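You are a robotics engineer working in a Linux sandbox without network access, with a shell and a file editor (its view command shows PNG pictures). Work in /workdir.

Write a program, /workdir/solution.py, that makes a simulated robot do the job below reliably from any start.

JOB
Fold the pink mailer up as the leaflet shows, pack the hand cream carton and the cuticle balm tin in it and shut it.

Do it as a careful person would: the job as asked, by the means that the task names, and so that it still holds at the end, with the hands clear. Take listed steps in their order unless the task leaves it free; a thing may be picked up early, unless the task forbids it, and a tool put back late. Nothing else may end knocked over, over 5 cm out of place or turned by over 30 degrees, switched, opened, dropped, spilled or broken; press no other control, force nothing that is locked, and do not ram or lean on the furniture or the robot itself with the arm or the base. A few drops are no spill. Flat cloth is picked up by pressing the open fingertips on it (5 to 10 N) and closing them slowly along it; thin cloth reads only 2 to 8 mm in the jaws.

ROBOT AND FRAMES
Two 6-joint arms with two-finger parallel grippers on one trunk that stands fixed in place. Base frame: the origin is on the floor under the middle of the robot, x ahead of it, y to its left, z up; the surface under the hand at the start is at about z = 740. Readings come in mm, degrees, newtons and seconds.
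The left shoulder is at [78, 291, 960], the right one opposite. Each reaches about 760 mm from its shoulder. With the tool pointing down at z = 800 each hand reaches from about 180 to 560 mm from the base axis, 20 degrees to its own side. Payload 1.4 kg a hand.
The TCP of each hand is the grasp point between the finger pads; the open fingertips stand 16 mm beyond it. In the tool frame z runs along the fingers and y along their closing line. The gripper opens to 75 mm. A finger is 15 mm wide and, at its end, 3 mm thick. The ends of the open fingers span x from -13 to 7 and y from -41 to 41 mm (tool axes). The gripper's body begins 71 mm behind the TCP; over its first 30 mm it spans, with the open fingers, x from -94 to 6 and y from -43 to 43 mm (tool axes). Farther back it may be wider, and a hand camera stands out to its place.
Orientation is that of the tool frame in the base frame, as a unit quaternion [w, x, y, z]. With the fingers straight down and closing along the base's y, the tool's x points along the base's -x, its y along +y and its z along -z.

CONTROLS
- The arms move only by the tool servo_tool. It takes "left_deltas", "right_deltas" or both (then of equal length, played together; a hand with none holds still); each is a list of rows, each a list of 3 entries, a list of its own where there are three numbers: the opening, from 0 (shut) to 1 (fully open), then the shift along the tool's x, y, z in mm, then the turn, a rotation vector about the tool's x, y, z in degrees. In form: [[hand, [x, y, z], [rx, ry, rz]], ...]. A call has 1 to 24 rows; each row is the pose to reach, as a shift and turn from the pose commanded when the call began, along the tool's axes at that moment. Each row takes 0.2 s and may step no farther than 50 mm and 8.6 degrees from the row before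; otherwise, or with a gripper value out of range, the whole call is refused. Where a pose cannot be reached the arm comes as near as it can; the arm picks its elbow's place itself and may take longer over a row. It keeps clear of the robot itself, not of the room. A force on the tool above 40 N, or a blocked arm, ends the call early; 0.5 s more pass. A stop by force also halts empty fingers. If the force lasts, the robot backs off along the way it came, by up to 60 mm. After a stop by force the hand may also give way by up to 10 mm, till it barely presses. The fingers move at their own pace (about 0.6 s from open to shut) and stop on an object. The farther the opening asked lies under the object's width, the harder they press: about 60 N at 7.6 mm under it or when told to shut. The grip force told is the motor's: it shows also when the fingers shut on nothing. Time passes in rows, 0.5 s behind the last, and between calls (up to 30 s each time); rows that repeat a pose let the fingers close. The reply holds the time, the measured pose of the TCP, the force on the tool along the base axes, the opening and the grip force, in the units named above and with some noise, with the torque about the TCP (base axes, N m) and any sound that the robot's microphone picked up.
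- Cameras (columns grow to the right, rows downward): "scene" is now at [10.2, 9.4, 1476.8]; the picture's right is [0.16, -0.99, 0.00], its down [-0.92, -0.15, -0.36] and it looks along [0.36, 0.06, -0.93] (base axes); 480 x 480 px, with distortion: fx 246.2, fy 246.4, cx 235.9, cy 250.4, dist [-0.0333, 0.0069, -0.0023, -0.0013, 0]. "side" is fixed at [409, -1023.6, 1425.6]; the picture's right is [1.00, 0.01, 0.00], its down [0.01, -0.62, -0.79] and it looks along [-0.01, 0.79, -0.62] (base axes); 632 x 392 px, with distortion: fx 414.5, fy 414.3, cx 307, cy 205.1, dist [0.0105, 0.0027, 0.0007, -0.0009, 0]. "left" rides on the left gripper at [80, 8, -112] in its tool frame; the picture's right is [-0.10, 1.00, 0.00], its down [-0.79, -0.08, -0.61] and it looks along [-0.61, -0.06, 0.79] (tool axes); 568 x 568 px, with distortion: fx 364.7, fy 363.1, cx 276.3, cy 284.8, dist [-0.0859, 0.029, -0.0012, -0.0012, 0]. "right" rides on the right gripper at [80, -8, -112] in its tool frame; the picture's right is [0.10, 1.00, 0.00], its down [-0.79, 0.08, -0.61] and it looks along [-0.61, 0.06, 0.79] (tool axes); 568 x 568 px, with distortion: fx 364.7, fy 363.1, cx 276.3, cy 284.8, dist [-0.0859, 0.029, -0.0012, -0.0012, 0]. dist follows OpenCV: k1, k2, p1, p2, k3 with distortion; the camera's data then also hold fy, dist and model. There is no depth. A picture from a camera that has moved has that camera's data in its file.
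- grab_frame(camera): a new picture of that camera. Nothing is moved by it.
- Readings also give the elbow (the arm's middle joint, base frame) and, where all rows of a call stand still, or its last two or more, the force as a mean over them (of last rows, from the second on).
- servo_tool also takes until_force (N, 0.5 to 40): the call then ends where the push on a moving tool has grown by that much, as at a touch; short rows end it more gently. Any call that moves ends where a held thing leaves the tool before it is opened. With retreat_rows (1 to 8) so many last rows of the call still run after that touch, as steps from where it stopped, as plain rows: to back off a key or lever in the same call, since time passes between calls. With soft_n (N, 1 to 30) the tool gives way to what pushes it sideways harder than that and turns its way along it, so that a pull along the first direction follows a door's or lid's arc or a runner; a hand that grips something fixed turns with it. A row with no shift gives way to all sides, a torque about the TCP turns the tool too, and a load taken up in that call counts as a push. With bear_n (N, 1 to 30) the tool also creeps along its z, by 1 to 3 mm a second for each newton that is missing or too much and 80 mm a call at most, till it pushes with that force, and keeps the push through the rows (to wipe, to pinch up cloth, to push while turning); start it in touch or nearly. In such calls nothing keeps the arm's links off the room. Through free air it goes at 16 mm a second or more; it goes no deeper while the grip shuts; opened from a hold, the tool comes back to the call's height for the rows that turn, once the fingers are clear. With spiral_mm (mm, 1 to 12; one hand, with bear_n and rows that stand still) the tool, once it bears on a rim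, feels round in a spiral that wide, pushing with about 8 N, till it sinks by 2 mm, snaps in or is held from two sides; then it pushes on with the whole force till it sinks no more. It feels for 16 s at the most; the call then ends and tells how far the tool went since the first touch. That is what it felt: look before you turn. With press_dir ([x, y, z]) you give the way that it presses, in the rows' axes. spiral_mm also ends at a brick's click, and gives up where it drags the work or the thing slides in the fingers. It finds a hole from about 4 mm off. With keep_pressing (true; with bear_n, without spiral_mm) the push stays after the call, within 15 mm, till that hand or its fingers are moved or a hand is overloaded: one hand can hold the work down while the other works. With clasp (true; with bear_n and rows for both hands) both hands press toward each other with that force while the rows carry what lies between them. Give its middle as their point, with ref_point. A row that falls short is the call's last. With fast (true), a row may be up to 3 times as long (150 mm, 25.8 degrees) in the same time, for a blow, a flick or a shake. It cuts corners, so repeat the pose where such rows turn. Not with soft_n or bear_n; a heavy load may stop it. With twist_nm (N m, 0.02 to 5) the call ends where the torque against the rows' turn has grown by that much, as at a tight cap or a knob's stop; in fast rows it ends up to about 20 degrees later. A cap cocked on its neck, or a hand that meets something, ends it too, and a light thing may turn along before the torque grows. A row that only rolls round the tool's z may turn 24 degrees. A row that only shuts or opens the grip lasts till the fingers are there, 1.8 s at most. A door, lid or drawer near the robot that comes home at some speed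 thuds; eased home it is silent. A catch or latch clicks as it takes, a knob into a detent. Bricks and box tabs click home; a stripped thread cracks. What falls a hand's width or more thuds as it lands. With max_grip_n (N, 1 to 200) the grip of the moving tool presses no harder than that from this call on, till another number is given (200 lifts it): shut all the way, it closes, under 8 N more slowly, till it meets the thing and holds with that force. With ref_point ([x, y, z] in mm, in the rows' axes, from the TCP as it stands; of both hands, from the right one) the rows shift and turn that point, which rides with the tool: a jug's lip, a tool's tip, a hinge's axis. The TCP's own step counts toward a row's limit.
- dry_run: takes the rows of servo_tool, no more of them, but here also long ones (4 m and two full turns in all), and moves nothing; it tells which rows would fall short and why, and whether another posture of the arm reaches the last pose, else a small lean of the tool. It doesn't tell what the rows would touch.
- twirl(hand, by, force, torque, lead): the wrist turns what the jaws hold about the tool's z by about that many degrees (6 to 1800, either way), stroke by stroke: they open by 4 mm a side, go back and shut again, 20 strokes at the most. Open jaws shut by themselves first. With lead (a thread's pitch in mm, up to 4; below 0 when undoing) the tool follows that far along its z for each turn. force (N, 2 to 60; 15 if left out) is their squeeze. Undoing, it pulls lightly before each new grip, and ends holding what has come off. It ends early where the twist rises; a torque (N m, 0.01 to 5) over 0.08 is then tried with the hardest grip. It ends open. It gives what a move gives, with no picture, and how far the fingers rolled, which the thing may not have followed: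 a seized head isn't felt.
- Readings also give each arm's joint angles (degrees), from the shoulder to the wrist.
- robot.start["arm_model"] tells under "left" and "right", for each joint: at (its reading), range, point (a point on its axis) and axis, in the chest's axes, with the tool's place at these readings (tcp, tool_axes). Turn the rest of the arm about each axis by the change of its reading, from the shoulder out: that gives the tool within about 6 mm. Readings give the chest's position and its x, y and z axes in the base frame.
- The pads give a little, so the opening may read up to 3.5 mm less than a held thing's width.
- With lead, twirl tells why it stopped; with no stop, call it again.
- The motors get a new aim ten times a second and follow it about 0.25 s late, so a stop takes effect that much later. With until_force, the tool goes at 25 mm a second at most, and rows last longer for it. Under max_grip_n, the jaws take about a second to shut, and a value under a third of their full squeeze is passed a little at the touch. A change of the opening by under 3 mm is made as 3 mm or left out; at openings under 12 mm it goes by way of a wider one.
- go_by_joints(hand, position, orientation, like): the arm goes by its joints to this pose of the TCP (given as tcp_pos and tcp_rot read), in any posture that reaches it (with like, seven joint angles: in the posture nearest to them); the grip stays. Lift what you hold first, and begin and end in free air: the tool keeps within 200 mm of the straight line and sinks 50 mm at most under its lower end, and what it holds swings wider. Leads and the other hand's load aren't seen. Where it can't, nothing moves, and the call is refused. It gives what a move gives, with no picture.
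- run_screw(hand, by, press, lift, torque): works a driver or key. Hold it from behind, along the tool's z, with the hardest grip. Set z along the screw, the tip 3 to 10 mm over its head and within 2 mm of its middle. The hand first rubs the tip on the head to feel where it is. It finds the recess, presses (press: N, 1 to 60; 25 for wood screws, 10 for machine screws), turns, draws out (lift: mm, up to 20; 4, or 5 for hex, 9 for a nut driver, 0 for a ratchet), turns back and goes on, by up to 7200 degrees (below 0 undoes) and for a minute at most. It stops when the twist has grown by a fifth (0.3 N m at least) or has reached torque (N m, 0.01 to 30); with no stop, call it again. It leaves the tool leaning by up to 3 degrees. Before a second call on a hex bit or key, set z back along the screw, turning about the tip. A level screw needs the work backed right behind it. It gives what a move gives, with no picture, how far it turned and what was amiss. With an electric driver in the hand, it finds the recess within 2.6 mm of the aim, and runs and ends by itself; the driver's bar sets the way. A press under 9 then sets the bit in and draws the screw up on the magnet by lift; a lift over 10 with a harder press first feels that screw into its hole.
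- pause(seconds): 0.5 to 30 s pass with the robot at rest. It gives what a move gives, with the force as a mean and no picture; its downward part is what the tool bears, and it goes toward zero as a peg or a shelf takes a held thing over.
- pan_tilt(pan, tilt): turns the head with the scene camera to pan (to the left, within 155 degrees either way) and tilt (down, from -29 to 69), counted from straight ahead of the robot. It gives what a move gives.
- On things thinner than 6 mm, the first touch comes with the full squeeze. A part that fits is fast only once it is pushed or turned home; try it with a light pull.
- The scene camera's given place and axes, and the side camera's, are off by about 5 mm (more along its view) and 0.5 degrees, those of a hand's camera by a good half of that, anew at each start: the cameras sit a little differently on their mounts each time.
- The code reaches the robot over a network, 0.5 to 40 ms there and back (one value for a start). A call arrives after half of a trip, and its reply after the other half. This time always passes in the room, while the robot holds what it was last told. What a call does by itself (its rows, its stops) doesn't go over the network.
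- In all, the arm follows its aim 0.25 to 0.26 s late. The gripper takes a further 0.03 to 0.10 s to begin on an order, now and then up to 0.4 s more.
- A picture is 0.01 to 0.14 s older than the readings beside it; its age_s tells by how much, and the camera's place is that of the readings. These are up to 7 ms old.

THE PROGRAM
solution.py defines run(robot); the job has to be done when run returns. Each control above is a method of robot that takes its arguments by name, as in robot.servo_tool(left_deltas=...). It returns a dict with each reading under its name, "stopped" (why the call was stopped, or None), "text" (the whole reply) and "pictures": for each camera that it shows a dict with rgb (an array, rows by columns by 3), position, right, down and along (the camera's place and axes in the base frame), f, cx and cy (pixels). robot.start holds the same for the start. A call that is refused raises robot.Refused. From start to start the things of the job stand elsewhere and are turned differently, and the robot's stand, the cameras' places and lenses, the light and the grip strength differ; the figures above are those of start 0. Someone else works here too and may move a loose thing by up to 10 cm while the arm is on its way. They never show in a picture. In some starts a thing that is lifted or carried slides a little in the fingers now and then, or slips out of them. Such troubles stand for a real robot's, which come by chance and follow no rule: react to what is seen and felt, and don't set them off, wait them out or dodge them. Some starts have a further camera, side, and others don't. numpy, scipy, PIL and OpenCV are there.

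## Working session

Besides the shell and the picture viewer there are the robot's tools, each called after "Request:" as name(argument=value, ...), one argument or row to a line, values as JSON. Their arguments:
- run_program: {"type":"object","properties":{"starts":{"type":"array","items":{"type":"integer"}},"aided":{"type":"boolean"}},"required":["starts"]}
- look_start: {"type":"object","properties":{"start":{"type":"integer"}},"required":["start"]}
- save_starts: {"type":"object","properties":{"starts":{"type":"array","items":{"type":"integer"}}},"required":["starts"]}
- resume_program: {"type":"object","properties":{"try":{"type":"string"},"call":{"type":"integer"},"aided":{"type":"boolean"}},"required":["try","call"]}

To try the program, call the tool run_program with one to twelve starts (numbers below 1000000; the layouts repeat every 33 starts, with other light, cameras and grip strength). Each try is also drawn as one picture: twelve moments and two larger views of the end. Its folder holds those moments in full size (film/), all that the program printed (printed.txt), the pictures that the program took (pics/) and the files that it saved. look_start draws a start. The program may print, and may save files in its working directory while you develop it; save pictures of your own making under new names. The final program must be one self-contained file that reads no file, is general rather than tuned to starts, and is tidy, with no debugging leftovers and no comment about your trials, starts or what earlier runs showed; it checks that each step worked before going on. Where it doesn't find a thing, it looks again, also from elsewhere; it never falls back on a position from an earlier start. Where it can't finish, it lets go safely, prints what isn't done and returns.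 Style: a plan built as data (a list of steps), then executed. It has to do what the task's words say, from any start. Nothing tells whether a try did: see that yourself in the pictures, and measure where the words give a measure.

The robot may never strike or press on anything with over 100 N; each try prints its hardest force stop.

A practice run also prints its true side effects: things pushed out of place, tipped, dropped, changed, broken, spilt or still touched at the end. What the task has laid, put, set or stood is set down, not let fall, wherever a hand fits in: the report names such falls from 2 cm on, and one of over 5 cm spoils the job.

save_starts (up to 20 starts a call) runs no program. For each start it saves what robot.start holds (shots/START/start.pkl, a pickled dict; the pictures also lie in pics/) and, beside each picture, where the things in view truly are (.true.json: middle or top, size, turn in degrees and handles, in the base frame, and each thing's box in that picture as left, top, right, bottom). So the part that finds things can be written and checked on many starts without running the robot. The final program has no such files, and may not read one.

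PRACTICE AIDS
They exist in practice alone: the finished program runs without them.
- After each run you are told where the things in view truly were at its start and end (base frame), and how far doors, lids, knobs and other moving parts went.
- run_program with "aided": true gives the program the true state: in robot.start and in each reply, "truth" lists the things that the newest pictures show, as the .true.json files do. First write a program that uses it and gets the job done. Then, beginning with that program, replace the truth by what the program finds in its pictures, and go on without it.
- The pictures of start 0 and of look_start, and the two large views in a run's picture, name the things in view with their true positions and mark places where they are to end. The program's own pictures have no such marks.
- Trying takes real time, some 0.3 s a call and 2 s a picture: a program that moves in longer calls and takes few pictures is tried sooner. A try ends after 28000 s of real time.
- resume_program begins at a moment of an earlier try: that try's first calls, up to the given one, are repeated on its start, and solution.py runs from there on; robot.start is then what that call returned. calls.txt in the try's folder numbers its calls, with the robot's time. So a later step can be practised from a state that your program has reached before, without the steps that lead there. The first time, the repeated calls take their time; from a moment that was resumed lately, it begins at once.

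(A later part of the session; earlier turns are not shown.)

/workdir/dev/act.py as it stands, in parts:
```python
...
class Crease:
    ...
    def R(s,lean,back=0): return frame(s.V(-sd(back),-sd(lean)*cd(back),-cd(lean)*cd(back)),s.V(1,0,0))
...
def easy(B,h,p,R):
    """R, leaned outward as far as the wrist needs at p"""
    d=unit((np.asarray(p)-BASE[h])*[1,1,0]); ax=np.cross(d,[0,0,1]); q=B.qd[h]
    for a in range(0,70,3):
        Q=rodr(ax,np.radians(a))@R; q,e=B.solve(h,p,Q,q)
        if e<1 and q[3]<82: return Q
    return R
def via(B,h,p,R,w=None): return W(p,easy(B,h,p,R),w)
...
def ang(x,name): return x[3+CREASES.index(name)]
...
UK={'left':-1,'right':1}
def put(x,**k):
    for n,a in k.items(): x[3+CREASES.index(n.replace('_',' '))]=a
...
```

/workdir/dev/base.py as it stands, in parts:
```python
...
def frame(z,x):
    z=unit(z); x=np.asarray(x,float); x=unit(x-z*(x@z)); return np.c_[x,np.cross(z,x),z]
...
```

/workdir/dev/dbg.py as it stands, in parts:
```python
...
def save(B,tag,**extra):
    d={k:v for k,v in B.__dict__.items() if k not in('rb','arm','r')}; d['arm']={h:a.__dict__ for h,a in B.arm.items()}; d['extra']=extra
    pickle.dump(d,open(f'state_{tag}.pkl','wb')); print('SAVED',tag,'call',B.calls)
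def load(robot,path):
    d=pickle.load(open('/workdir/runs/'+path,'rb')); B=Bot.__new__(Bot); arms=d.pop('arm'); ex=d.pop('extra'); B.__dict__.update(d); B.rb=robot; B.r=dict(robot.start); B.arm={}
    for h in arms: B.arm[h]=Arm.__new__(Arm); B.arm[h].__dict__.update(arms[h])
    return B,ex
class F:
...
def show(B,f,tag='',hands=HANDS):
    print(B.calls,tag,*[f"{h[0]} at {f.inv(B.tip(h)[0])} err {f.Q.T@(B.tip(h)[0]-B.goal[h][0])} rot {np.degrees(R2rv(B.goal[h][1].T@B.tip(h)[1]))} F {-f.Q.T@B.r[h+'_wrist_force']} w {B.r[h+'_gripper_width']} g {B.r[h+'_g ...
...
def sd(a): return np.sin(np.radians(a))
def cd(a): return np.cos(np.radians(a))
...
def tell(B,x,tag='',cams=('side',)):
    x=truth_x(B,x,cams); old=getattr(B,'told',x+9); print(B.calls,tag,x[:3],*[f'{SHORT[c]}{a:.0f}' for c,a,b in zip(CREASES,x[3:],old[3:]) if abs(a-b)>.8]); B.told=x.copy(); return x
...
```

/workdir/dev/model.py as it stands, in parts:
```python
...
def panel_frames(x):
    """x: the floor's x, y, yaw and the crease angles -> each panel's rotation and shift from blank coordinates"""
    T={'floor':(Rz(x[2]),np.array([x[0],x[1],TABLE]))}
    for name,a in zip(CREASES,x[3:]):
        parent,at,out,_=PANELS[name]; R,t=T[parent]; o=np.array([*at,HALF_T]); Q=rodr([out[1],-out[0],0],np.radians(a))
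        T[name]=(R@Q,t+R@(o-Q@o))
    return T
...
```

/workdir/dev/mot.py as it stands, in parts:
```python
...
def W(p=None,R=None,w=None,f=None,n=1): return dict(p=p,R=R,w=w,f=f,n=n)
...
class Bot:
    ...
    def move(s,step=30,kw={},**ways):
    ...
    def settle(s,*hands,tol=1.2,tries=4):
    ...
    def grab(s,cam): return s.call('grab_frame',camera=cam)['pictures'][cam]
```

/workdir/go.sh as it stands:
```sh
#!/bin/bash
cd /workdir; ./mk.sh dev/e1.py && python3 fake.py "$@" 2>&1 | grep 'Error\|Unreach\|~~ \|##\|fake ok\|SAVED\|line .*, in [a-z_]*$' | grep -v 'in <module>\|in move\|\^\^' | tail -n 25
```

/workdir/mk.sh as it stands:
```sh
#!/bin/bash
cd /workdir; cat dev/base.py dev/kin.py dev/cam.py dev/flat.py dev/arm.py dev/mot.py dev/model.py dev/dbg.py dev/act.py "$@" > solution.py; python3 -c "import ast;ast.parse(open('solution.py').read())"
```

```bash
cd /workdir; cat dev/model.py dev/dbg.py dev/e1.py; cat fake.py
```

```text
HALF_T=1.5
def mirror(pts): return [(-u,v) for u,v in pts]
def whole(pts): return pts+mirror(pts)[::-1]
# name: parent, a point of the crease, the way from the crease into the panel, outline
PANELS={'floor':(None,None,None,whole([(93.3,-56.5),(93.3,56.5)])),
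 'front':('floor',(0,-56.5),(0,-1),whole(arc(0,-119,10,75,0,4)+[(90,-119),(90,-56.5)])),
 'back':('floor',(0,56.5),(0,1),whole([(90,56.5),(90,119.7)])),
 'lid':('back',(0,119.7),(0,1),whole([(82,119.7),(82,229.2)])),
 'tuck':('lid',(0,229.2),(0,1),whole([(78,229.2)]+arc(58,265,20,0,90,4)))}
EAR=[(90,117),(118,115.3),(142,101.7),(142,63.5),(138.5,60),(90,60)]
for side,k in (('left',-1),('right',1)):
    for name,parent,at,pts in (('front ear','front',90,[(u,-v) for u,v in EAR]),('back ear','back',90,EAR),
        ('outer','floor',93.3,[(93.3,-58),(156.3,-58),(156.3,58),(93.3,58)]),
        ('top',side+' outer',156.3,[(156.3,-54),(163.1,-54),(163.1,54),(156.3,54)]),
        ('inner',side+' top',163.1,[(163.1,-54),(223,-51.5),(223,51.5),(163.1,54)]),
        ('wing','lid',82,[(82,121.5),(90,122.5),(100,126.2),(114.2,137),(125.7,151.2),(136,169.5),(136,203),(82,221)])):
        PANELS[side+' '+name]=(parent,(k*at,0),(k,0),[(k*u,v) for u,v in pts])
CREASES=list(PANELS)[1:]
def panel_frames(x):
    """x: the floor's x, y, yaw and the crease angles -> each panel's rotation and shift from blank coordinates"""
    T={'floor':(Rz(x[2]),np.array([x[0],x[1],TABLE]))}
    for name,a in zip(CREASES,x[3:]):
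        parent,at,out,_=PANELS[name]; R,t=T[parent]; o=np.array([*at,HALF_T]); Q=rodr([out[1],-out[0],0],np.radians(a))
        T[name]=(R@Q,t+R@(o-Q@o))
    return T
def rim_samples(step=5):
    S=[]
    for i,(name,(_,_,_,pts)) in enumerate(PANELS.items()):
        L=np.array(pts,float); area=np.sum(L[:,0]*np.roll(L[:,1],-1)-L[:,1]*np.roll(L[:,0],-1))
        P,N=edge_samples([L if area>0 else L[::-1]],step,2.5); S+=[np.c_[P,N,np.full(len(P),i)]]
    return np.vstack(S)
RIM=rim_samples()
def place(x,P,idx):
    T=list(panel_frames(x).values()); R=np.array([t[0] for t in T])[idx]; t=np.array([t[1] for t in T])[idx]
    return np.einsum('nij,nj->ni',R,P)+t
def first_hit(x,origin,dirs,skip):
    """distance (in lengths of dirs) to the first panel along each ray, leaving out the ray's own panel"""
    best=np.full(len(dirs),np.inf)
    for i,(name,(R,t)) in enumerate(panel_frames(x).items()):
        o=R.T@(origin-t); d=dirs@R; L=np.array(PANELS[name][3],float)
        for z in (0,2*HALF_T):
            k=(z-o[2])/np.where(np.abs(d[:,2])<1e-9,1e-9,d[:,2]); p=o[:2]+d[:,:2]*k[:,None]; inside=np.zeros(len(d),bool)
            for a,b in zip(L,np.roll(L,-1,0)):
                if a[1]!=b[1]: inside^=((a[1]>p[:,1])!=(b[1]>p[:,1]))&(p[:,0]<a[0]+(p[:,1]-a[1])*(b[0]-a[0])/(b[1]-a[1]))
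            best=np.where(inside&(k>0)&(skip!=i),np.minimum(best,k),best)
    return best
def visible_rim(x,pic,cam):
    """rim points seen from a camera: blank coordinates, panel, image normal, and whether other card lies behind them"""
    idx=RIM[:,4].astype(int); zero=np.zeros((len(RIM),1)); P=np.c_[RIM[:,:2],zero]; N=np.c_[RIM[:,2:4],zero]
    X=place(x,P,idx); a=project(pic,X,cam); t=project(pic,place(x,P+np.cross([0,0,1],N),idx),cam)-a; scale=np.linalg.norm(t,axis=1)
    m=np.c_[t[:,1],-t[:,0]]/(scale[:,None]+1e-9); m*=np.sign(((project(pic,place(x,P+N*5,idx),cam)-a)*m).sum(1))[:,None]
    P[:,2]=2*HALF_T*(((project(pic,place(x,P+[0,0,2*HALF_T],idx),cam)-a)*m).sum(1)>0)
    X=place(x,P,idx); a=project(pic,X,cam); h,w=pic['rgb'].shape[:2]; depth=(X-cam[0])@cam[1][:,2]
    ok=(depth>30)&(a[:,0]>4)&(a[:,0]<w-4)&(a[:,1]>4)&(a[:,1]<h-4)&(scale*depth/pic['f']>.3)
    P,idx,m,a,X,depth=[v[ok] for v in (P,idx,m,a,X,depth)]
    if not len(P): return P,idx,m,np.zeros(0,bool)
    seen=first_hit(x,cam[0],X-cam[0],idx)>1-1/depth
    behind=np.minimum(*[first_hit(x,cam[0],rays(pic,a+m*k,cam),idx) for k in (2.5,6)])
    ok=seen&(behind>depth+8)
    return P[ok],idx[ok],m[ok],np.isfinite(behind[ok])
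def nudged(cam,d): return cam[0]+d[:3],rv2R(d[3:]/300)@cam[1]
def match_rim(x,view,cam,reach):
    pic=view['pic']; P,idx,m,inner=visible_rim(x,pic,cam)
    if not len(P): return P,idx,m,m,np.zeros(0)
    a=project(pic,place(x,P,idx),cam); s=np.arange(-reach-2,reach+2.1,.5); px=a[:,None]+m[:,None]*s[None,:,None]
    pink,val=[sample(view[k],px) for k in ('pink','val')]; v0,v1=val[:,:-6],val[:,6:]
    outer=(pink[:,:-6]-pink[:,6:])/.035*(v1>.35*v0)
    shade=np.abs(v0-v1)/(v0+v1)/.02*(np.minimum(pink[:,:-6],pink[:,6:])>view['level'])
    g=np.nan_to_num(np.where(inner[:,None],shade,outer))
    k=np.clip((g*(1-.4*(s[3:-3]/reach)**2)).argmax(1),1,g.shape[1]-2); i=np.arange(len(k)); g0,g1,g2=g[i,k-1],g[i,k],g[i,k+1]
    off=s[k+3]+.5*np.clip(.5*(g0-g2)/np.minimum(g0-2*g1+g2,-1e-6),-1,1)
    return P,idx,m,a+m*off[:,None],(g1>1)*np.where(inner,.3,1)
def make_view(pic,cam,sigma):
    pink=cv2.GaussianBlur(pinkness(pic['rgb']),(0,0),.8)
    return dict(pic=pic,cam=cam,sigma=np.array(sigma,float),pink=pink,val=cv2.GaussianBlur(pic['rgb'].astype(np.float32).mean(-1),(0,0),.8),level=.05)
def fit_mailer(x0,sigma,views,reaches=(16,10,6,3,3)):
    n=len(x0); sig=np.r_[sigma,np.concatenate([v['sigma'] for v in views])]; y0=np.r_[x0,np.zeros(6*len(views))]; y=y0.copy(); free=np.flatnonzero(sig>0)
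    for reach in reaches:
        M=[match_rim(y[:n],v,nudged(v['cam'],y[n+6*i:n+6*i+6]),reach) for i,v in enumerate(views)]
        def res(y): return np.concatenate([((project(v['pic'],place(y[:n],P,idx),nudged(v['cam'],y[n+6*i:n+6*i+6]))-e)*m).sum(1) for i,(v,(P,idx,m,e,_)) in enumerate(zip(views,M))])
        r=res(y); J=np.array([(res(y+.01*np.eye(len(y))[k])-r)/.01 for k in free]).T; w0=np.concatenate([m[4] for m in M]); d=np.zeros(len(free))
        for _ in range(5):
            w=w0/(1+((r+J@d)/(reach/5))**2)/(reach/2)**2; H=J.T@(J*w[:,None])+np.diag(1/sig[free]**2)
            d=-np.linalg.solve(H,J.T@(w*r)+(y-y0)[free]/sig[free]**2)
        y[free]+=d
    good=(w0>0)&(np.abs(r+J@d)<1.5); idx=np.concatenate([m[1] for m in M]); sd_=np.zeros(len(y)); sd_[free]=np.sqrt(np.diag(np.linalg.inv(H)))
    return dict(x=y[:n],sigma=sd_[:n],cams=y[n:].reshape(-1,6),good=np.bincount(idx,good,len(PANELS)),seen=np.bincount(idx,minlength=len(PANELS)),M=M)
import os,glob,time
def save(B,tag,**extra):
    d={k:v for k,v in B.__dict__.items() if k not in('rb','arm','r')}; d['arm']={h:a.__dict__ for h,a in B.arm.items()}; d['extra']=extra
    pickle.dump(d,open(f'state_{tag}.pkl','wb')); print('SAVED',tag,'call',B.calls)
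def load(robot,path):
    d=pickle.load(open('/workdir/runs/'+path,'rb')); B=Bot.__new__(Bot); arms=d.pop('arm'); ex=d.pop('extra'); B.__dict__.update(d); B.rb=robot; B.r=dict(robot.start); B.arm={}
    for h in arms: B.arm[h]=Arm.__new__(Arm); B.arm[h].__dict__.update(arms[h])
    return B,ex
class F:
    def __init__(s,pose): s.o=np.array([pose[0],pose[1],TABLE]); s.Q=Rz(pose[2])
    def P(s,*p): return s.o+s.Q@np.array(p,float)
    def R(s,z,x): return s.Q@frame(z,x)
    def inv(s,p): return s.Q.T@(p-s.o)
def show(B,f,tag='',hands=HANDS):
    print(B.calls,tag,*[f"{h[0]} at {f.inv(B.tip(h)[0])} err {f.Q.T@(B.tip(h)[0]-B.goal[h][0])} rot {np.degrees(R2rv(B.goal[h][1].T@B.tip(h)[1]))} F {-f.Q.T@B.r[h+'_wrist_force']} w {B.r[h+'_gripper_width']} g {B.r[h+'_grip_force']}" for h in hands])
def angles(B,*cams):
    T={}
    for cam in cams or ('side',):
        B.grab(cam)
        for t in B.r.get('truth',[]): T[t['name']]=t
    m=T.get('pink mailer',{}); print(B.calls,'  TRUE',m.get('centre'),m.get('yaw'),m.get('tilt'),{n[12:].replace('right ','R').replace('left ','L'):round(t['now']) for n,t in T.items() if 'now' in t and abs(t['now'])>.5})
def sd(a): return np.sin(np.radians(a))
def cd(a): return np.cos(np.radians(a))
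def begin(robot,s):
    B=Bot(robot); cal,bp=pickle.load(open(f'/workdir/dev/cal{s}.pkl','rb'))
    for h in HANDS: B.arm[h].cal=cal[h]; B.goal[h]=B.tip(h)
    return B,F(bp),bp
OFF={32:np.array([.9,4.8,.3])}
def tpose(B,s=32,cam='side'):
    angles(B,cam); m=[t for t in B.r['truth'] if t['name']=='pink mailer'][0]
    return np.array([*m['centre'][:2],m['yaw']])+OFF[s]
def handview(B,h,sigma=(.7,.7,.7,1,1,1)):
    pic=B.grab(h); return make_view(pic,B.arm[h].camera(B.q7(h),B.arm[h].mount(B.r,pic)),sigma)
def locate(B,h,bp,ang={}):
    if 'FAKE' in globals(): B.call('pause'); return bp
    x=np.r_[bp,[ang.get(c,0) for c in CREASES]]; r=fit_mailer(x,np.r_[8,8,3,np.zeros(16)],[handview(B,h)])
    print(B.calls,'locate',h,r['x'][:3]-bp,r['sigma'][:3],r['cams'][0],int(r['good'].sum()),r['seen'].sum()); return r['x'][:3]
def tips(B,h,f,tag=''):
    p,R=B.tip(h); y=R[:,1]*B.r[h+'_gripper_width']/2
    print(B.calls,tag,'tips',f.inv(p+y),f.inv(p-y),'rot',np.degrees(R2rv(B.goal[h][1].T@R)),'grip',B.r[h+'_grip_force'],'F',-f.Q.T@B.r[h+'_wrist_force'])
TN={'front':'front wall','back':'back wall','lid':'lid','tuck':'tuck flap'}
for s_ in ('left','right'): TN.update({s_+' '+a:s_+' '+b for a,b in (('front ear','front ear'),('back ear','back ear'),('outer','outer wall'),('top','wall top'),('inner','inner wall'),('wing','lid wing'))})
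SHORT={c:''.join(w[0] for w in c.split()).upper() if ' ' in c else c for c in CREASES}
def truth_x(B,x,cams=('side','scene'),s=32):
    x=np.array(x,float)
    if 'FAKE' in globals(): return x
    T={}
    for cam in cams:
        B.grab(cam); T.update({t['name']:t for t in B.r.get('truth',[])})
    if 'pink mailer' in T: m=T['pink mailer']; p=np.array([*m['centre'][:2],m['yaw']])+OFF[s]; p[2]=x[2]+(p[2]-x[2]+180)%360-180; x[:3]=p
    for i,c in enumerate(CREASES):
        if 'pink mailer '+TN[c] in T: x[3+i]=T['pink mailer '+TN[c]]['now']
    B.T=T; return x
def xs(x): return f'{x[:3]} '+' '.join(f'{SHORT[c]}{a:.0f}' for c,a in zip(CREASES,x[3:]) if abs(a)>1.5)
def tell(B,x,tag='',cams=('side',)):
    x=truth_x(B,x,cams); old=getattr(B,'told',x+9); print(B.calls,tag,x[:3],*[f'{SHORT[c]}{a:.0f}' for c,a,b in zip(CREASES,x[3:],old[3:]) if abs(a-b)>.8]); B.told=x.copy(); return x
def snap(B,x,tag):
    """both hands to their look poses; keeps the views with the truth"""
    B.move(**{h:[look_way(B,h,F(x).P(0,0,0))] for h in HANDS})
    if 'FAKE' in globals(): return x
    views=[(p,B.arm[h].camera(B.q7(h),B.arm[h].mount(B.r,p))) for h in HANDS for p in [B.grab(h)]]; T={t['name']:t for t in B.r.get('truth',[])}
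    x=tell(B,x,tag,('side','scene')); pickle.dump((x,views,B.r['pictures']['scene']),open(f'snap_{tag}.pkl','wb')); return x
def run(robot):
    B,ex=load(robot,'050_start32/state_a.pkl'); B.x=ex['x']; f=F(B.x)
    for h,u,z in (('right',-33,23),('left',25,21)):
        o=OTHER[h]; f=F(B.x); B.move(**{o:hold_item(B,o,f,u,z)},kw=dict(max_grip_n=200)); fold_wing(B,h)
        B.move(**{o:unhold(B,o,110)+[W(f.P(UK[o]*160,-100,130))],h:[W(),W(f.P(UK[h]*200,-60,140))]})
    B.x=tell(B,B.x); save(B,'b',x=B.x)
# kinematic dry check of solution.py: python3 fake.py START [statefile]
import sys,pickle,os,numpy as np
G={}; exec(open('/workdir/solution.py').read(),G); os.makedirs('/tmp/fk',exist_ok=True); os.chdir('/tmp/fk')
st=pickle.load(open(f'/workdir/shots/{sys.argv[1]}/start.pkl','rb')); JI=G['JI']
class R:
    class Refused(Exception): pass
    def __init__(s):
        s.start=st; s.K={h:G['Kin'](st,h) for h in ('left','right')}; s.r=dict(st); s.r.update(text='t:',stopped=None); s.n=0; s.seen=set()
        s.q={h:np.array(st[h+'_joint angles'])[JI] for h in s.K}; s.c={h:G['pose'](st,h) for h in s.K}; s.t=0
        if len(sys.argv)>2:
            d=pickle.load(open('/workdir/runs/'+sys.argv[2],'rb')); s.q=dict(d['qc']); s.c=dict(d['cmd']); s.n=d['calls']; s.out(); s.n-=1; s.start=dict(s.r)
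    def out(s):
        s.n+=1
        for h in s.K:
            p,Q=s.c[h]; j=np.zeros(7); j[JI]=s.q[h]; s.r.update({h+'_tcp_pos':list(p),h+'_tcp_rot':G['R2q'](Q),h+'_joint angles':list(j)})
        return dict(s.r)
    def check(s):
        c=[p+Q@[-44,0,-144] for p,Q in s.c.values()]; d=np.linalg.norm(c[0]-c[1])
        if d<150 and (s.n,'h') not in s.seen: s.seen.add((s.n,'h')); print('   ## hands close',s.n+1,round(d))
        for h,(p,Q) in s.c.items():
            pts=[[80+a,b,-112+c] for a in (-20,20) for b in (-20,20) for c in(-20,20)]+[[a,b,c] for a in (-94,6) for b in (-62,62) for c in (-71,-100)]+[[a,b,-200] for a in (-84,-4) for b in (-40,40)]
            X=p+np.array(pts)@Q.T
            if ((X[:,0]<165)&(X[:,2]<850)).any() and (s.n,'p') not in s.seen: s.seen.add((s.n,'p')); print('   ## platform',s.n+1,h)
    def servo_tool(s,**k):
        c0=dict(s.c); n=len(k.get('left_deltas') or k['right_deltas']); assert n<=24; s.t+=.2*n+.5
        for i in range(n):
            for h in s.K:
                if h+'_deltas' not in k: continue
                g,d,r=k[h+'_deltas'][i]; p,Q=c0[h]; new=(p+Q@d,Q@G['rv2R'](np.radians(r)))
                a=np.degrees(np.linalg.norm(G['R2rv'](s.c[h][1].T@new[1]))); l=np.linalg.norm(new[0]-s.c[h][0])
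                if l>50 or a>8.6: print('   ## step',s.n+1,h,i,l,a)
                s.c[h]=new; s.q[h]=s.K[h].ik(*new,s.q[h])[0]; s.r[h+'_gripper_width']=g*75 if g>0 else s.r[h+'_gripper_width']*.93
            s.check()
        return s.out()
    def go_by_joints(s,hand,position,orientation,like):
        s.c[hand]=(np.array(position),G['q2R'](orientation)); s.q[hand]=np.array(like)[JI]; s.check(); s.t+=2; return s.out()
    def __getattr__(s,n): return lambda **k:s.out()
def tp(B,*a,**k):
    B.call('pause'); return G.get('FAKE_POSE',np.array([350,70,-180.])).copy()
G['tpose']=tp; G['angles']=lambda B,*c:(B.call('pause'),{})[1]; G['show']=G['tips']=lambda *a,**k:None; G['FAKE']=True
import cv2
def line(a,b,n): return np.linspace(a,b,n)
def parts(A,q,w):
    p,Q,P,X=A.true_fk(q,True)[:4]; t=p+Q@[0,0,16]; L={}
    fin=[];bar=[]
    for s in (1,-1):
        for z in (25,35,45,55,62): fin+=list(line([6,s*(w/2+3+.36*z),-z],[-10-.73*z,s*(w/2+3+.25*z),-z],5))
        bar+=list(line([6,s*(w/2+25),-67],[-94,s*(w/2+25),-67],10))+list(line([-94,s*(w/2+25),-67],[-94,s*w/2,-67],3))
    rail=[v for z in (-87,-105) for y in (-43,43) for v in line([6,y,z],[-94,y,z],10)]+[v for z in (-87,-105) for x in (6,-94) for v in line([x,-43,z],[x,43,z],9)]
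    for n,pts,r in (('finger',fin,0),('bar',bar,2),('rail',rail,0),('cyl',[[-44,0,-z] for z in (130,160,190)],32),('cam',[[80,0,-128]],20),('stalk',line([0,0,-128],[60,0,-128],5),6)): L[n]=(t+np.array(pts,float)@Q.T,r)
    L['housing']=(P[4]-np.outer([10,35],X[4]),32); L['forearm']=(line(P[3],P[2],8),38); return L
found={}
def clear(B,h,q):
    if not hasattr(B,'x'): return
    T=G['panel_frames'](B.x); o=G['OTHER'][h]; other=parts(B.arm[o],B.qd[o],B.w[o])
    for a,(p,r) in parts(B.arm[h],q,B.w[h]).items():
        for b,(p2,r2) in other.items():
            d=np.linalg.norm(p[:,None]-p2,axis=2).min()-r-r2
            if d<12: k=(B.calls+1,h[0],a,'O'+b); found[k]=min(found.get(k,99),d)
    for part,(pts,r) in parts(B.arm[h],q,B.w[h]).items():
        for name,(Q,t) in T.items():
            l=(pts-t)@Q; poly=np.array(G['PANELS'][name][3],np.float32); near=np.abs(l[:,2]-1.5)<r+8
            for a in l[near]:
                d=np.hypot(max(0,-cv2.pointPolygonTest(poly,(float(a[0]),float(a[1])),True)),a[2]-1.5)-r-1.5
                if d<4: k=(B.calls+1,h[0],part,G['SHORT'].get(name,name)); found[k]=min(found.get(k,9),d)
        if pts[:,2].min()-r<742: found[(B.calls+1,h[0],part,'table')]=pts[:,2].min()-r-740
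j0=G['Bot'].jac
def jac(B,h,q): clear(B,h,q); return j0(B,h,q)
G['Bot'].jac=jac
import atexit
def rep():
    for c in sorted({k[:2] for k in found}): print('   ~~',*c,*[f'{k[2]}/{k[3]} {d:.0f}' for k,d in found.items() if k[:2]==c])
atexit.register(rep)
r=R(); G['run'](r); print('fake ok, calls',r.n,'time',round(r.t))
```

```bash
cd /workdir; cat dev/act.py; cat mont.py; cat dev/util.py
```

```text
BASE={'left':np.array([60,300.,0]),'right':np.array([60,-300.,0])}; SIDE={'left':1,'right':-1}
WRIST=np.array([-44,0,-160.])
def reach(h,p): return np.linalg.norm((np.asarray(p)-BASE[h])[:2])
def radial(h,p,lean=None):
    d=unit((np.asarray(p)-BASE[h])*[1,1,0])
    if lean is None: lean=max(0,(reach(h,p)-400)/5+5)
    return frame(d*sd(lean)-[0,0,cd(lean)],-d)
def wrap(a): return (a+180)%360-180
DRAG_SPOTS=[(s*u,v,3) for s in (1,-1) for u,v in ((116,-88),(116,88),(125,0),(190,0),(106,183))]+[(0,255,3)]
def plan_drag(now,goal,edge=230):
    best=None; d=goal-now
    path=[F(now+d*t) for t in np.linspace(0,1,21)]
    for a in DRAG_SPOTS:
        for b in DRAG_SPOTS:
            if np.linalg.norm(np.subtract(a,b))<220: continue
            n=0; worst=0
            for f in path:
                P={'left':f.P(*a),'right':f.P(*b)}
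                if P['left'][1]-P['right'][1]<120 or any(not 220<reach(h,p)<570 or p[0]<edge or p[1]*SIDE[h]<-80 for h,p in P.items()): break
                if np.linalg.norm(np.subtract(*[p+radial(h,p)@WRIST for h,p in P.items()]))<175: break
                n+=1; worst=max(worst,*[abs(reach(h,p)-350) for h,p in P.items()])
            if n>1 and (best is None or n-worst/150>best[0]): best=(n-worst/150,(n-1)/20,{'left':a,'right':b})
    return best[1:]
def drag(B,now,goal,P=7,mu=.6):
    goal=now+(goal-now)*1.18; part,spots=plan_drag(now,goal); d=(goal-now)*part; f=F(now); print('drag',part,spots)
    B.move(**{h:[W(f.P(*a)+[0,0,40],radial(h,f.P(*a)),0),W(f.P(*a)+[0,0,4]),W(f.P(*a),f=[0,0,-P])] for h,a in spots.items()})
    ts=np.linspace(0,1,2+int(abs(d[2])/10)); ways={h:[] for h in HANDS}
    for t0,t1 in zip(ts,ts[1:]):
        for h,s in spots.items():
            a,b=F(now+d*t0).P(*s),F(now+d*t1).P(*s); push=np.array([0,0,-P])+mu*P*(b-a)/(np.linalg.norm(b-a)+2)
            ways[h]+=[W(f=push)]*int(t0==0)+[W(b,radial(h,b),f=push)]
    B.move(step=15,**ways)
    B.move(**{h:[W(B.tip(h)[0],f=[0,0,0]),W(B.tip(h)[0]+[0,0,40])] for h in HANDS})
class Crease:
    """frame on a crease: a along it toward the robot, o out into the flap, z up"""
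    def __init__(s,f,at,out):
        s.o=f.P(*at,0); o=f.Q@[*out,0]; a=np.cross(o,[0,0,1]); s.Q=np.c_[a*np.sign(-a[0]),o,[0,0,1]]
    def P(s,*p): return s.o+s.Q@np.array(p,float)
    def V(s,*p): return s.Q@np.array(p,float)
    def R(s,lean,back=0): return frame(s.V(-sd(back),-sd(lean)*cd(back),-cd(lean)*cd(back)),s.V(1,0,0))
    def inv(s,p): return s.Q.T@(p-s.o)
    def arc(s,t,r,push=0,off=4,R=None,w=0): return W(s.P(0,r*cd(t)+off*sd(t),1.5+r*sd(t)-off*cd(t)),R,w,s.V(0,-push*sd(t),push*cd(t)))
def lift_pose(C,d,z,t,w,g=None,f=None,n=1,back=0):
    R=C.R(-t,max(back,(t-8)*.3)); y=R[:,1]*np.sign(R[:,1]@C.Q[:,1])
    return W(C.P(0,-d,z)+y*w/2,R,w if g is None else g,f,n)
def edge_lift(B,h,C,width,d=9,roll=40,back=0):
    S=lambda *a,**k:lift_pose(C,*a,back=back,**k); w=min(75,width+d+3.5)
    B.move(**{h:[S(d,7,-2,w)]}); B.settle(h)
    B.move(**{h:[S(d,2,-2,w),S(d,2,-2,w,None,[0,0,-14])]})
    d-=2; wd=lambda t:width*np.sqrt(1-(d/width*sd(t))**2)+d*cd(t)
    B.move(**{h:[S(d+1,2,-2,width+d+1,0,n=3),S(d,2,-2,width+d,0,[0,0,-20],2)]+[S(d,3,t,wd(t),0) for t in (10,roll*.6,roll)]},step=18,kw=dict(max_grip_n=18))
    grip=B.r[h+'_grip_force']; print('  lift',h,grip,B.r[h+'_gripper_width'],wd(roll))
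    B.move(**{h:[S(d,3,roll,wd(roll),75,n=3),S(d,3,roll,wd(roll),75,[0,0,0]),S(d-10,50,roll/2,75)]})
def hold(f,u,v,R,force=12): return [W(f.P(u,v,30),R,0),W(f.P(u,v,9),n=2),W(f.P(u,v,3),n=2),W(f=[0,0,-force])]
def unhold(B,h,up=60):
    p,R=B.goal[h]; return [W(f=[0,0,0]),W(p-R[:,2]*up)]
def easy(B,h,p,R):
    """R, leaned outward as far as the wrist needs at p"""
    d=unit((np.asarray(p)-BASE[h])*[1,1,0]); ax=np.cross(d,[0,0,1]); q=B.qd[h]
    for a in range(0,70,3):
        Q=rodr(ax,np.radians(a))@R; q,e=B.solve(h,p,Q,q)
        if e<1 and q[3]<82: return Q
    return R
def via(B,h,p,R,w=None): return W(p,easy(B,h,p,R),w)
def fold_front(B,f,t=144):
    C=Crease(f,(0,-56.5),(0,-1))
    B.move(left=[W(C.P(0,95,50),C.R(50,5),0),W(C.P(0,75,5))],right=hold(f,-5,32,C.R(-30,12)),kw=dict(max_grip_n=200))
    ways=[C.arc(a,48-max(0,a-90)/9,3+a/60,R=C.R(50+a/8,5)) for a in np.linspace(20,t,7)]
    B.move(left=[W(C.P(0,56,5))]+ways+[W(f=[0,0,-10])],step=20); angles(B,'side'); show(B,f)
def fold_back(B,f,t=144):
    K=Crease(f,(0,56.5),(0,1)); e=lambda a:np.array([0,cd(a),sd(a)])
    tip=lambda t:K.P(*(63*e(t)+109.5*e(1.65*t)+42*e(1.8*t+17)))
    B.move(right=[W(K.P(0,258,45),K.R(52,3),0),W(K.P(0,240,6))],kw=dict(max_grip_n=200))
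    B.move(right=[W(K.P(0,220,6))]+[W(tip(a)) for a in np.linspace(4,76,8)],step=20); angles(B,'side')
    B.call('pause',seconds=6)
    B.move(right=[W(tip(55)+K.V(0,20,20)),W(tip(40)+K.V(0,40,10)),W(K.P(0,200,120)),W(K.P(0,130,40),K.R(58,3))],step=25); angles(B,'side')
    B.move(right=[W(K.P(0,60,20))]+[K.arc(a,46,2+a/30,R=K.R(58-max(0,a-60)/6,5)) for a in np.linspace(45,t,6)]+[K.arc(t,46,10)],step=20); angles(B,'side','scene')
    B.call('pause',seconds=9); angles(B,'side'); show(B,f)
    B.move(right=[K.arc(a,46) for a in np.linspace(130,60,4)]+[W(K.P(0,120,60))],step=20); angles(B,'side')
    C=Crease(f,(0,-56.5),(0,-1))
    B.move(left=[C.arc(a,46) for a in np.linspace(130,65,4)]+[W(C.P(0,60,100),C.R(30,5))],step=20); angles(B,'side')
def ang(x,name): return x[3+CREASES.index(name)]
def look_way(B,h,target,w=75):
    p=target-unit((target-BASE[h])*[1,1,0])*175+[0,0,150]
    return via(B,h,p,radial(h,p,4),w)
def plan_carry(B,now,goal,wall):
    best=(-1,)
    for h in HANDS:
        for sign in (1,-1):
            for u in (-45,45):
                q=np.array([0,50,60,70,90,0.]); n=0; ways=[]
                for t in np.linspace(0,1,13):
                    f=F(now+(goal-now)*t); p=f.P(u,-56.5-44*cd(wall),1.5+44*sd(wall)); R=f.R([0,cd(wall),-sd(wall)],[sign,0,0])
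                    q,e=B.solve(h,p,R,q)
                    if e>1 or abs(q[5])>110 or q[3]>84 or unit(f.inv(BASE[h])[:2]-f.inv(p)[:2])[1]>.2: break
                    ways.append((p,R))
                score=len(ways)-(abs(q[5])/200 if len(ways)==13 else 0)
                if score>best[0]: best=(score,h,ways)
    return best[1:]
def carry(B,x,goal):
    h,ways=plan_carry(B,x[:3],goal,ang(x,'front')); p,R=ways[0]; o=OTHER[h]; print('carry',h,len(ways))
    rest=np.array([250,330*SIDE[o],TABLE+150]); up=p-R[:,2]*70
    B.move(**{o:[via(B,o,rest,radial(o,rest,5))]}); B.jump(h,up+[0,0,30],easy(B,h,up+[0,0,30],R))
    B.move(**{h:[W(up,R,45),W(p,R,45),W(w=0,n=4)]},kw=dict(max_grip_n=25))
    B.move(**{h:[W(p+[0,0,1],R) for p,R in ways[1:]]},step=15); p,R=ways[-1]
    B.move(**{h:[W(w=45,n=2),W(p-R[:,2]*70)]})
    rest[1]*=-.7; B.jump(h,rest,radial(h,rest,5))
    x=x.copy(); x[:3]+=(goal-x[:3])*(len(ways)-1)/12; return x
UK={'left':-1,'right':1}
def put(x,**k):
    for n,a in k.items(): x[3+CREASES.index(n.replace('_',' '))]=a
def slant(f,k,lean,az):
    """the tool leaning out to side k, swung by az toward the front"""
    return f.R([-k*sd(lean)*cd(az),sd(lean)*sd(az),-cd(lean)],[-k*sd(az),-cd(az),0])
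def hold_floor(B,h,f,force=12,u=5):
    k=UK[h]; R=f.R([-k*.24,.3,-1],[0,-1,0]); return [via(B,h,f.P(k*(u+25),-55,110),R,0),W(f.P(k*(u+10),-36,60),R)]+hold(f,k*u,-22,R,force)
EAR_LEAN={'front':[(0,40,55),(50,45,40),(100,55,20),(160,55,15)],'back':[(0,58,0),(50,55,10),(100,45,35),(160,35,60)]}
def fold_ear(B,h,wall,end=156):
    f=F(B.x); k=UK[h]; s=1 if wall=='back' else -1; Q,t=panel_frames(B.x)[wall]; a=Q[:,0]*k; n=Q[:,2]; o=t+Q@[k*90,s*(56.5+17),1.5]; tab=np.array(EAR_LEAN[wall]).T
    def way(phi,r=38,push=0,up=0):
        m=a*sd(phi)-n*cd(phi); return W(o+r*(a*cd(phi)+n*sd(phi))+5*m+[0,0,up],slant(f,k,np.interp(phi,tab[0],tab[1]),np.interp(phi,tab[0],tab[2])),0,-push*m)
    B.move(**{h:[way(-10,90,up=90),way(-15,80),way(-15,42)]})
    for phis in ((0,25,50),(75,100),(120,140,end)):
        B.move(**{h:[way(p,push=1+p/80) for p in phis]},step=20); put(B.x,**{f'{h}_{wall}_ear':phis[-1]}); tell(B,B.x)
    B.call('pause',seconds=8); put(B.x,**{f'{h}_{wall}_ear':90})
    B.move(**{h:[way(p) for p in (135,110,85)]+[way(55,50),way(35,70,up=60)]},step=20); B.x=tell(B,B.x)
def nudge_walls(B,h):
    f=F(B.x); k=UK[h]; R=f.R([-k*.55,.36,-1],[0,-1,0])
    B.move(**{h:[W(f.P(k*150,-110,110),R,0),W(f.P(k*65,-115,60)),W(f.P(k*65,-100,48)),W(f.P(k*65,-72,50),f=f.Q@[0,2,0],n=4),W(n=2),W(f.P(k*65,-95,50),f=[0,0,0]),W(f.P(k*170,-100,110))]},step=25); put(B.x,front=85); tell(B,B.x)
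    R=slant(f,k,66,6)
    B.move(**{h:[W(f.P(k*190,30,70),R),W(f.P(k*170,105,50)),W(f.P(k*75,105,38)),W(f.P(k*75,64,38),f=f.Q@[0,-2,0],n=5),W(n=2),W(f.P(k*75,85,38),f=[0,0,0]),W(f.P(k*170,85,50)),W(f.P(k*220,0,70))]},step=25); put(B.x,back=85); B.x=tell(B,B.x)
def fold_side(B,h):
    f=F(B.x); k=UK[h]; o=OTHER[h]; C=Crease(f,(k*93.3,25),(k,0)); e=lambda a:np.array([0,cd(a),sd(a)])
    def way(t,psi,lean,w,push=0,back=45,r=48):
        R=C.R(lean,back); y=R[:,1]*np.sign(R[:,1]@C.Q[:,1]); m=e(psi-90)
        return W(C.P(*([0,0,1.5]+63*e(t)+r*e(psi)+4*m))+y*w/2,R,w,C.V(*-push*m))
    B.move(**{h:[W(C.P(20,160,60),C.R(50,10),0),W(C.P(0,145,10),n=3)]}); B.settle(h)
    B.move(**{h:[W(C.P(0,116,10)),way(5,30,50,0,1,10),way(25,50,45,0,2,15),way(45,70,35,30,2,22),way(65,90,30,62,2,30),way(88,115,25,62,2,35)]},step=20); put(B.x,**{h+'_outer':90,h+'_inner':25})
    B.move(**{h:[way(92,135,20,62,3,38),way(92,155,14,62,3,42),way(92,172,8,62,3)]},step=20); put(B.x,**{h+'_top':14,h+'_inner':77}); tell(B,B.x)
    B.move(**{h:[way(92,p,(225-p)/7,5-53*cd(p),3,45) for p in (190,208,225)]},step=15); put(B.x,**{h+'_top':70,h+'_inner':70}); tell(B,B.x); show(B,f,hands=[h])
    R=C.R(0,50); press=lambda P:np.r_[0,0,-P,np.cross(R@[.006,0,-.087],[0,0,-P])]
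    B.move(**{h:[W(C.P(-17,-7,30),R,26,[0,0,0],4),W(w=18,n=3)]},kw=dict(max_grip_n=20)); B.settle(h); tell(B,B.x); show(B,f,hands=[h])
    B.move(**{h:[W(C.P(-17,-6,19),n=3),W(C.P(-17,-5,16),f=press(22)),W(n=2)]}); tell(B,B.x); show(B,f,hands=[h])
    n=B.clicks
    for attempt in range(5):
        B.move(**{h:[W(w=0,f=press(22)),W(n=6)]},kw=dict(max_grip_n=25)); put(B.x,**{h+'_top':90,h+'_inner':90}); tell(B,B.x); show(B,f,hands=[h])
        if B.clicks>n: break
        B.move(**{h:[W(w=13),W(f=press(26)),W(n=5)]}); tell(B,B.x); show(B,f,hands=[h])
        if B.clicks>n: break
    B.move(**{h:[W(f=[0,0,0]),W(w=50,n=3),W(C.P(40,0,100))]},kw=dict(max_grip_n=200)); B.x=tell(B,B.x)
def lift_side(B,h):
    k=UK[h]; C=Crease(F(B.x),(k*163.1,-5),(k,0)); B.move(**{h:[W(C.P(0,30,110),C.R(2,24),75),W(C.P(0,30,40))]})
    edge_lift(B,h,C,60,9,42,24); B.move(**{h:[W(C.P(0,50,120),C.R(2,18))]}); put(B.x,**{h+'_inner':20}); B.x=tell(B,B.x)
def grasp_R(az,tilt=35):
    d=np.array([cd(az),sd(az),0]); return frame(d*sd(tilt)-[0,0,cd(tilt)],-d)
def pick(B,h,xy,az,width):
    R=grasp_R(az); p=np.array([*xy,TABLE+7]); w=min(75,width+26)
    B.move(**{h:[via(B,h,p+[0,0,110],R,w),W(p+[0,0,28],R)]}); B.settle(h)
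    B.move(**{h:[W(p,n=2)]}); B.settle(h); B.move(**{h:[W(w=0,n=6)]},kw=dict(max_grip_n=25)); print('picked',B.r[h+'_gripper_width'],B.r[h+'_grip_force'])
    z=B.tip(h)[0][2]-TABLE; B.move(**{h:[via(B,h,p+[0,0,100],R)]}); return z
def pack(B,h,u,z,width):
    f=F(B.x); R=grasp_R(B.x[2]+90); k=UK[h]
    B.move(**{h:[W(f.P(k*150,-70,z+90),R),W(f.P(u,-35,z+82)),W(f.P(u,1,z+75))]}); B.settle(h)
    B.move(**{h:[W(f.P(u,1,z+15))]},step=20); B.settle(h)
    B.move(**{h:[W(f.P(u,1,z+3),f=[0,0,-2],n=3),W(n=1)]}); show(B,f,hands=[h])
    B.move(**{h:[W(w=width+8,f=[0,0,0],n=3),W(f.P(u,0,z+35)),W(f.P(u,-50,120)),W(f.P(k*150,-90,130))]},step=25)
def hold_item(B,h,f,u,z,force=20):
    k=UK[h]; R=f.R([-k*.08,.85,-1],[0,-1,0])
    return [via(B,h,f.P(u+k*60,-100,130),R,0),W(f.P(u,-70,110),R),W(f.P(u,-15,z+35)),W(f.P(u,3,z+12),n=2),W(f.P(u,3,z+5),n=2),W(f=[0,0,-force])]
WING_LEAN=[(0,50,14),(50,50,18),(100,48,32),(160,46,48)]
def fold_wing(B,h,end=160):
    f=F(B.x); k=UK[h]; Q,t=panel_frames(B.x)['lid']; a=Q[:,0]*k; n=Q[:,2]; o=t+Q@[k*82,119.7+50,1.5]; tab=np.array(WING_LEAN).T
    def grip(phi,r,w,az=None,n_=1):
        az=phi if az is None else az; d=a*cd(az)+n*sd(az); p=o+r*(a*cd(phi)+n*sd(phi))+[0,0,4+max(0,r-25)*.6]
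        return W(p,easy(B,h,p,frame(-d*sd(45)-[0,0,cd(45)],d)),w,None,n_)
    B.move(**{h:[grip(12,110,45),grip(5,70,45,12),grip(0,22,45,12),grip(5,22,0,12,4)]},kw=dict(max_grip_n=25))
    B.move(**{h:[grip(p,22,0) for p in (25,45,62)]+[W(n=3)]},step=20); put(B.x,**{f'{h}_wing':55}); tell(B,B.x); show(B,f,hands=[h])
    B.move(**{h:[W(w=50,n=3),grip(45,90,50)]}); put(B.x,**{f'{h}_wing':30}); tell(B,B.x)
    def way(phi,r=42,push=0,up=0):
        m=a*sd(phi)-n*cd(phi); p=o+r*(a*cd(phi)+n*sd(phi))+5*m+[0,0,up]; R=slant(f,k,np.interp(phi,tab[0],tab[1]),np.interp(phi,tab[0],tab[2]))
        return W(p,easy(B,h,p,R),0,-push*m)
    B.move(**{h:[way(20,100),way(-5,75),way(0,46)]})
    for phis in ((25,50),(75,100),(120,140,end)):
        B.move(**{h:[way(p,push=1.5+p/90) for p in phis]},step=20); put(B.x,**{f'{h}_wing':phis[-1]}); tell(B,B.x); show(B,f,hands=[h])
    B.call('pause',seconds=8); put(B.x,**{f'{h}_wing':90})
    B.move(**{h:[way(p) for p in (135,110,85)]+[way(55,55),way(45,100)]},step=20); B.x=tell(B,B.x)
import sys,glob
from PIL import Image,ImageDraw
# mont.py dir pattern cols scale x0 y0 x1 y1 [first last]
d,pat,cols,sc=sys.argv[1],sys.argv[2],int(sys.argv[3]),float(sys.argv[4]); box=tuple(map(int,sys.argv[5:9])) if len(sys.argv)>8 and sys.argv[7]!='0' else None
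fs=[f for f in sorted(glob.glob(f'runs/{d}/pics/*{pat}.png')) if '/000_' not in f]
if len(sys.argv)>9: fs=[fs[int(i)] for i in sys.argv[9].split(',')] if ',' in sys.argv[9] else eval('fs['+sys.argv[9]+']')
ims=[Image.open(f).crop(box) if box else Image.open(f) for f in fs]; ims=[i.resize((int(i.width*sc),int(i.height*sc)),Image.LANCZOS) for i in ims]
w=max(i.width for i in ims);h=max(i.height for i in ims); W=Image.new('RGB',(w*cols,h*((len(ims)+cols-1)//cols)))
for k,(i,f) in enumerate(zip(ims,fs)): ImageDraw.Draw(i).text((3,3),f.split('/')[-1][:-4],fill=(0,255,255)); W.paste(i,(k%cols*w,k//cols*h))
W.save('v.png'); print(W.size,len(fs))
import json,glob
from PIL import Image
for _f in ('base','kin','cam'): exec(open(f'/workdir/dev/{_f}.py').read())
def truth(s):
    T={}
    for f in glob.glob(f'/workdir/shots/{s}/pics/*.true.json'):
        for t in json.load(open(f))['things']: T[t['name']]=t
    return T
def start(s): return pickle.load(open(f'/workdir/shots/{s}/start.pkl','rb'))
def loadpic(f):
    d=json.load(open(f[:-4]+'.json')); d['rgb']=np.array(Image.open(f).convert('RGB')); return d
def true_pose(s):
    T=truth(s); m=T['pink mailer']; return np.array(m['centre'][:2]+[740.]),m['yaw']
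```

```bash
cd /workdir; ls runs/051_start32 runs/051_start32/film; tail -n 12 runs/051_start32/printed.txt; ls runs/051_start32/pics | tail -n 5
```

```text
runs/051_start32:
calls.txt
film
film.png
pics
printed.txt
solution.py
state_b.pkl

runs/051_start32/film:
00_377s.png
01_397s.png
02_397s.png
03_421s.png
04_421s.png
05_445s.png
06_445s.png
07_474s.png
08_474s.png
09_502s.png
10_502s.png
11_508s.png
294  [432.9 -27.2 274.3] LW61
294  l at [-92.7  38.  116.6] err [-0.4 -2.2 -2.9] rot [0.7 0.3 0.2] F [2.  1.  1.7] w 2.5 g 24.5
296  [432.9 -27.2 274.3] LW29
299  [432.9 -27.2 274.3] lid2 LW52
299  l at [-111.8   26.3  115.2] err [ 1.1 -4.4 -0.7] rot [-0.1  1.  -0.2] F [ 0.  -7.5  2. ] w 0.0 g 0.0
301  [432.9 -27.2 274.3] lid1 LW100
301  l at [-79.1  19.1 116.2] err [ 0.6  1.7 -0.2] rot [ 0.1 -0.5  0.4] F [ 2.2 -2.4  1.9] w 0.0 g 0.1
303  [432.9 -27.2 274.3] back88 lid-6 tuck14 LW161
303  l at [-47.1  50.6 120. ] err [-2.8 10.1  4.6] rot [ 1.3 -1.7 -0. ] F [ 3.2  6.4 -1. ] w 0.0 g 0.1
306  [432.9 -27.2 274.3] back89 lid-1 tuck16 LW96
308  [432.9 -27.2 274.3]
SAVED b call 308
360_side.png
364_side.json
364_side.png
366_side.json
366_side.png
```

View /workdir/runs/051_start32/film.png

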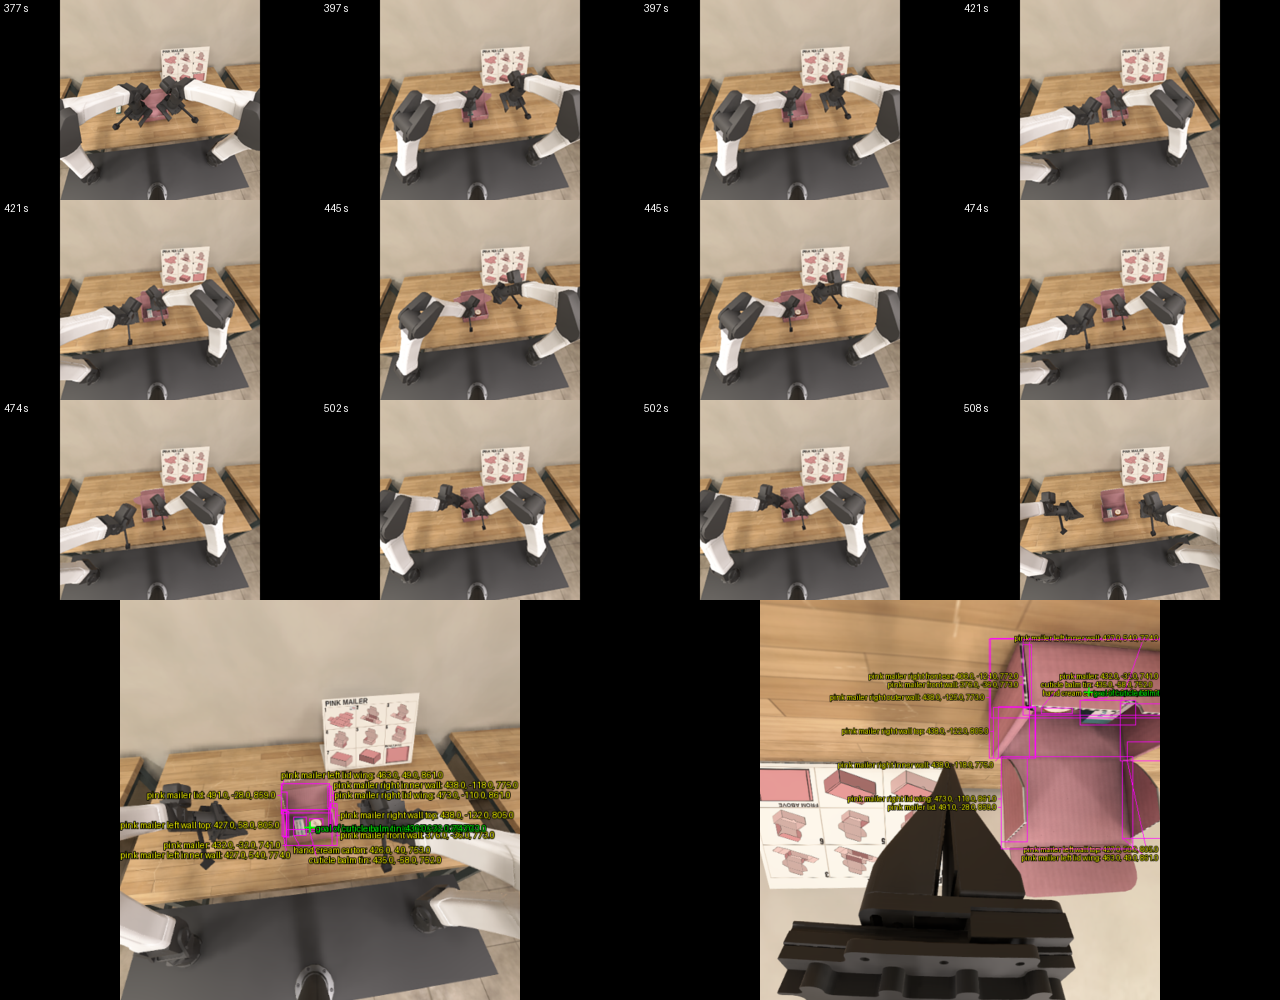

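```bash
cd /workdir; cat >> dev/act.py <<'E'
def on_tuck(x,lid,tuck,u,r,off=0):
    y=x.copy(); put(y,lid=lid,tuck=tuck); Q,t=panel_frames(y)['tuck']; return t+Q@[u,229.2+r,1.5-off],Q
def hold_ridge(B,h,f,force=20):
    k=UK[h]; R=f.R([-k*.6,.3,-1],[0,-1,0])
    return [via(B,h,f.P(k*140,-40,120),R,0),W(f.P(k*100,-14,85),R),W(f.P(k*92,-10,73),n=2),W(f.P(k*92,-10,67),n=2),W(f=[0,0,-force])]
def fold_tuck(B,h,end=95):
    k=UK[h]; x=B.x; t0=ang(x,'tuck'); l0=ang(x,'lid')
    def grip(t,r,w,n=1):
        p,Q=on_tuck(x,l0,t,k*10,r); s=np.interp(t,[16,60],[40,25]); return W(p,frame(-Q[:,1]*cd(s)-k*Q[:,0]*sd(s),k*Q[:,0]),w,None,n)
    a=grip(t0+10,100,60)
    B.move(**{h:[via(B,h,a['p']+F(x).Q@[k*90,-80,-10],a['R'],60),a,grip(t0+5,60,60),grip(t0,28,60),grip(t0,28,0,5)]},kw=dict(max_grip_n=25)); show(B,F(x),hands=[h])
    B.move(**{h:[grip(t,28,0) for t in np.linspace(t0,end,5)[1:]]+[W(n=10)]},step=20); put(B.x,tuck=end); tell(B,B.x); show(B,F(x),hands=[h])
    B.move(**{h:[grip(end*.65,28,0),W(w=50,n=3),grip(end*.6,95,50)]}); put(B.x,tuck=end*.55); B.x=tell(B,B.x)
def shut_lid(B,h):
    k=UK[h]; x=B.x.copy(); f=F(x); r=38
    def way(l,t,ml=0,mt=0,off=4):
        P=lambda a,b:on_tuck(x,a,b,k*10,r,off)[0]; p=P(l,t); J=np.array([P(l+1,t)-p,P(l,t+1)-p])*180/np.pi
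        push=np.linalg.lstsq(J,[ml,mt],rcond=1e-3)[0]; th=l+t
        d=[-k*np.interp(th,[60,130,175],[1,.6,.35]),np.interp(th,[60,130,175],[0,.15,.6]),-1]
        return W(p,easy(B,h,p,f.R(d,[k,0,0])),0,push)
    l0,t0=ang(x,'lid'),ang(x,'tuck')
    B.move(**{h:[way(l0,t0,off=50),way(l0,t0,off=15)]},kw=dict(max_grip_n=200)); B.settle(h)
    for l,t,ml,mt in ((l0,t0+15,60,60),(3,100,200,200),(15,113,300,240),(30,115,250,240),(45,115,250,240),(58,115,250,240),(69,113,250,240)):
        B.move(**{h:[way(l,t,ml,mt)]},step=15); put(B.x,lid=l,tuck=t); tell(B,B.x); show(B,f,hands=[h])
    save(B,'b',x=B.x)
    B.move(**{h:[way(70,104,100,100),way(70,95,off=10),W(f.P(k*10,-85,110))]},step=15); B.x=tell(B,B.x)
E
cat > dev/e1.py <<'E'
def run(robot):
    B,ex=load(robot,'051_start32/state_b.pkl'); B.x=ex['x']; f=F(B.x)
    B.move(right=hold_ridge(B,'right',f),kw=dict(max_grip_n=200)); show(B,f)
    fold_tuck(B,'left'); save(B,'a',x=B.x)
    shut_lid(B,'left'); save(B,'c',x=B.x); B.grab('left'); B.grab('scene')
E
./go.sh 32 051_start32/state_b.pkl
```

```text
    r=R(); G['run'](r); print('fake ok, calls',r.n,'time',round(r.t))
  File "<string>", line 612, in run
  File "<string>", line 594, in fold_tuck
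Unreachable: ('left', array([465.5, -14.7, 912.7]), array([ 52.7,  46.8, 129.3, -86.5, 119.9, -91.3]), np.float64(13.066105625782047))
   ~~ 312 l finger/tuck -1
```

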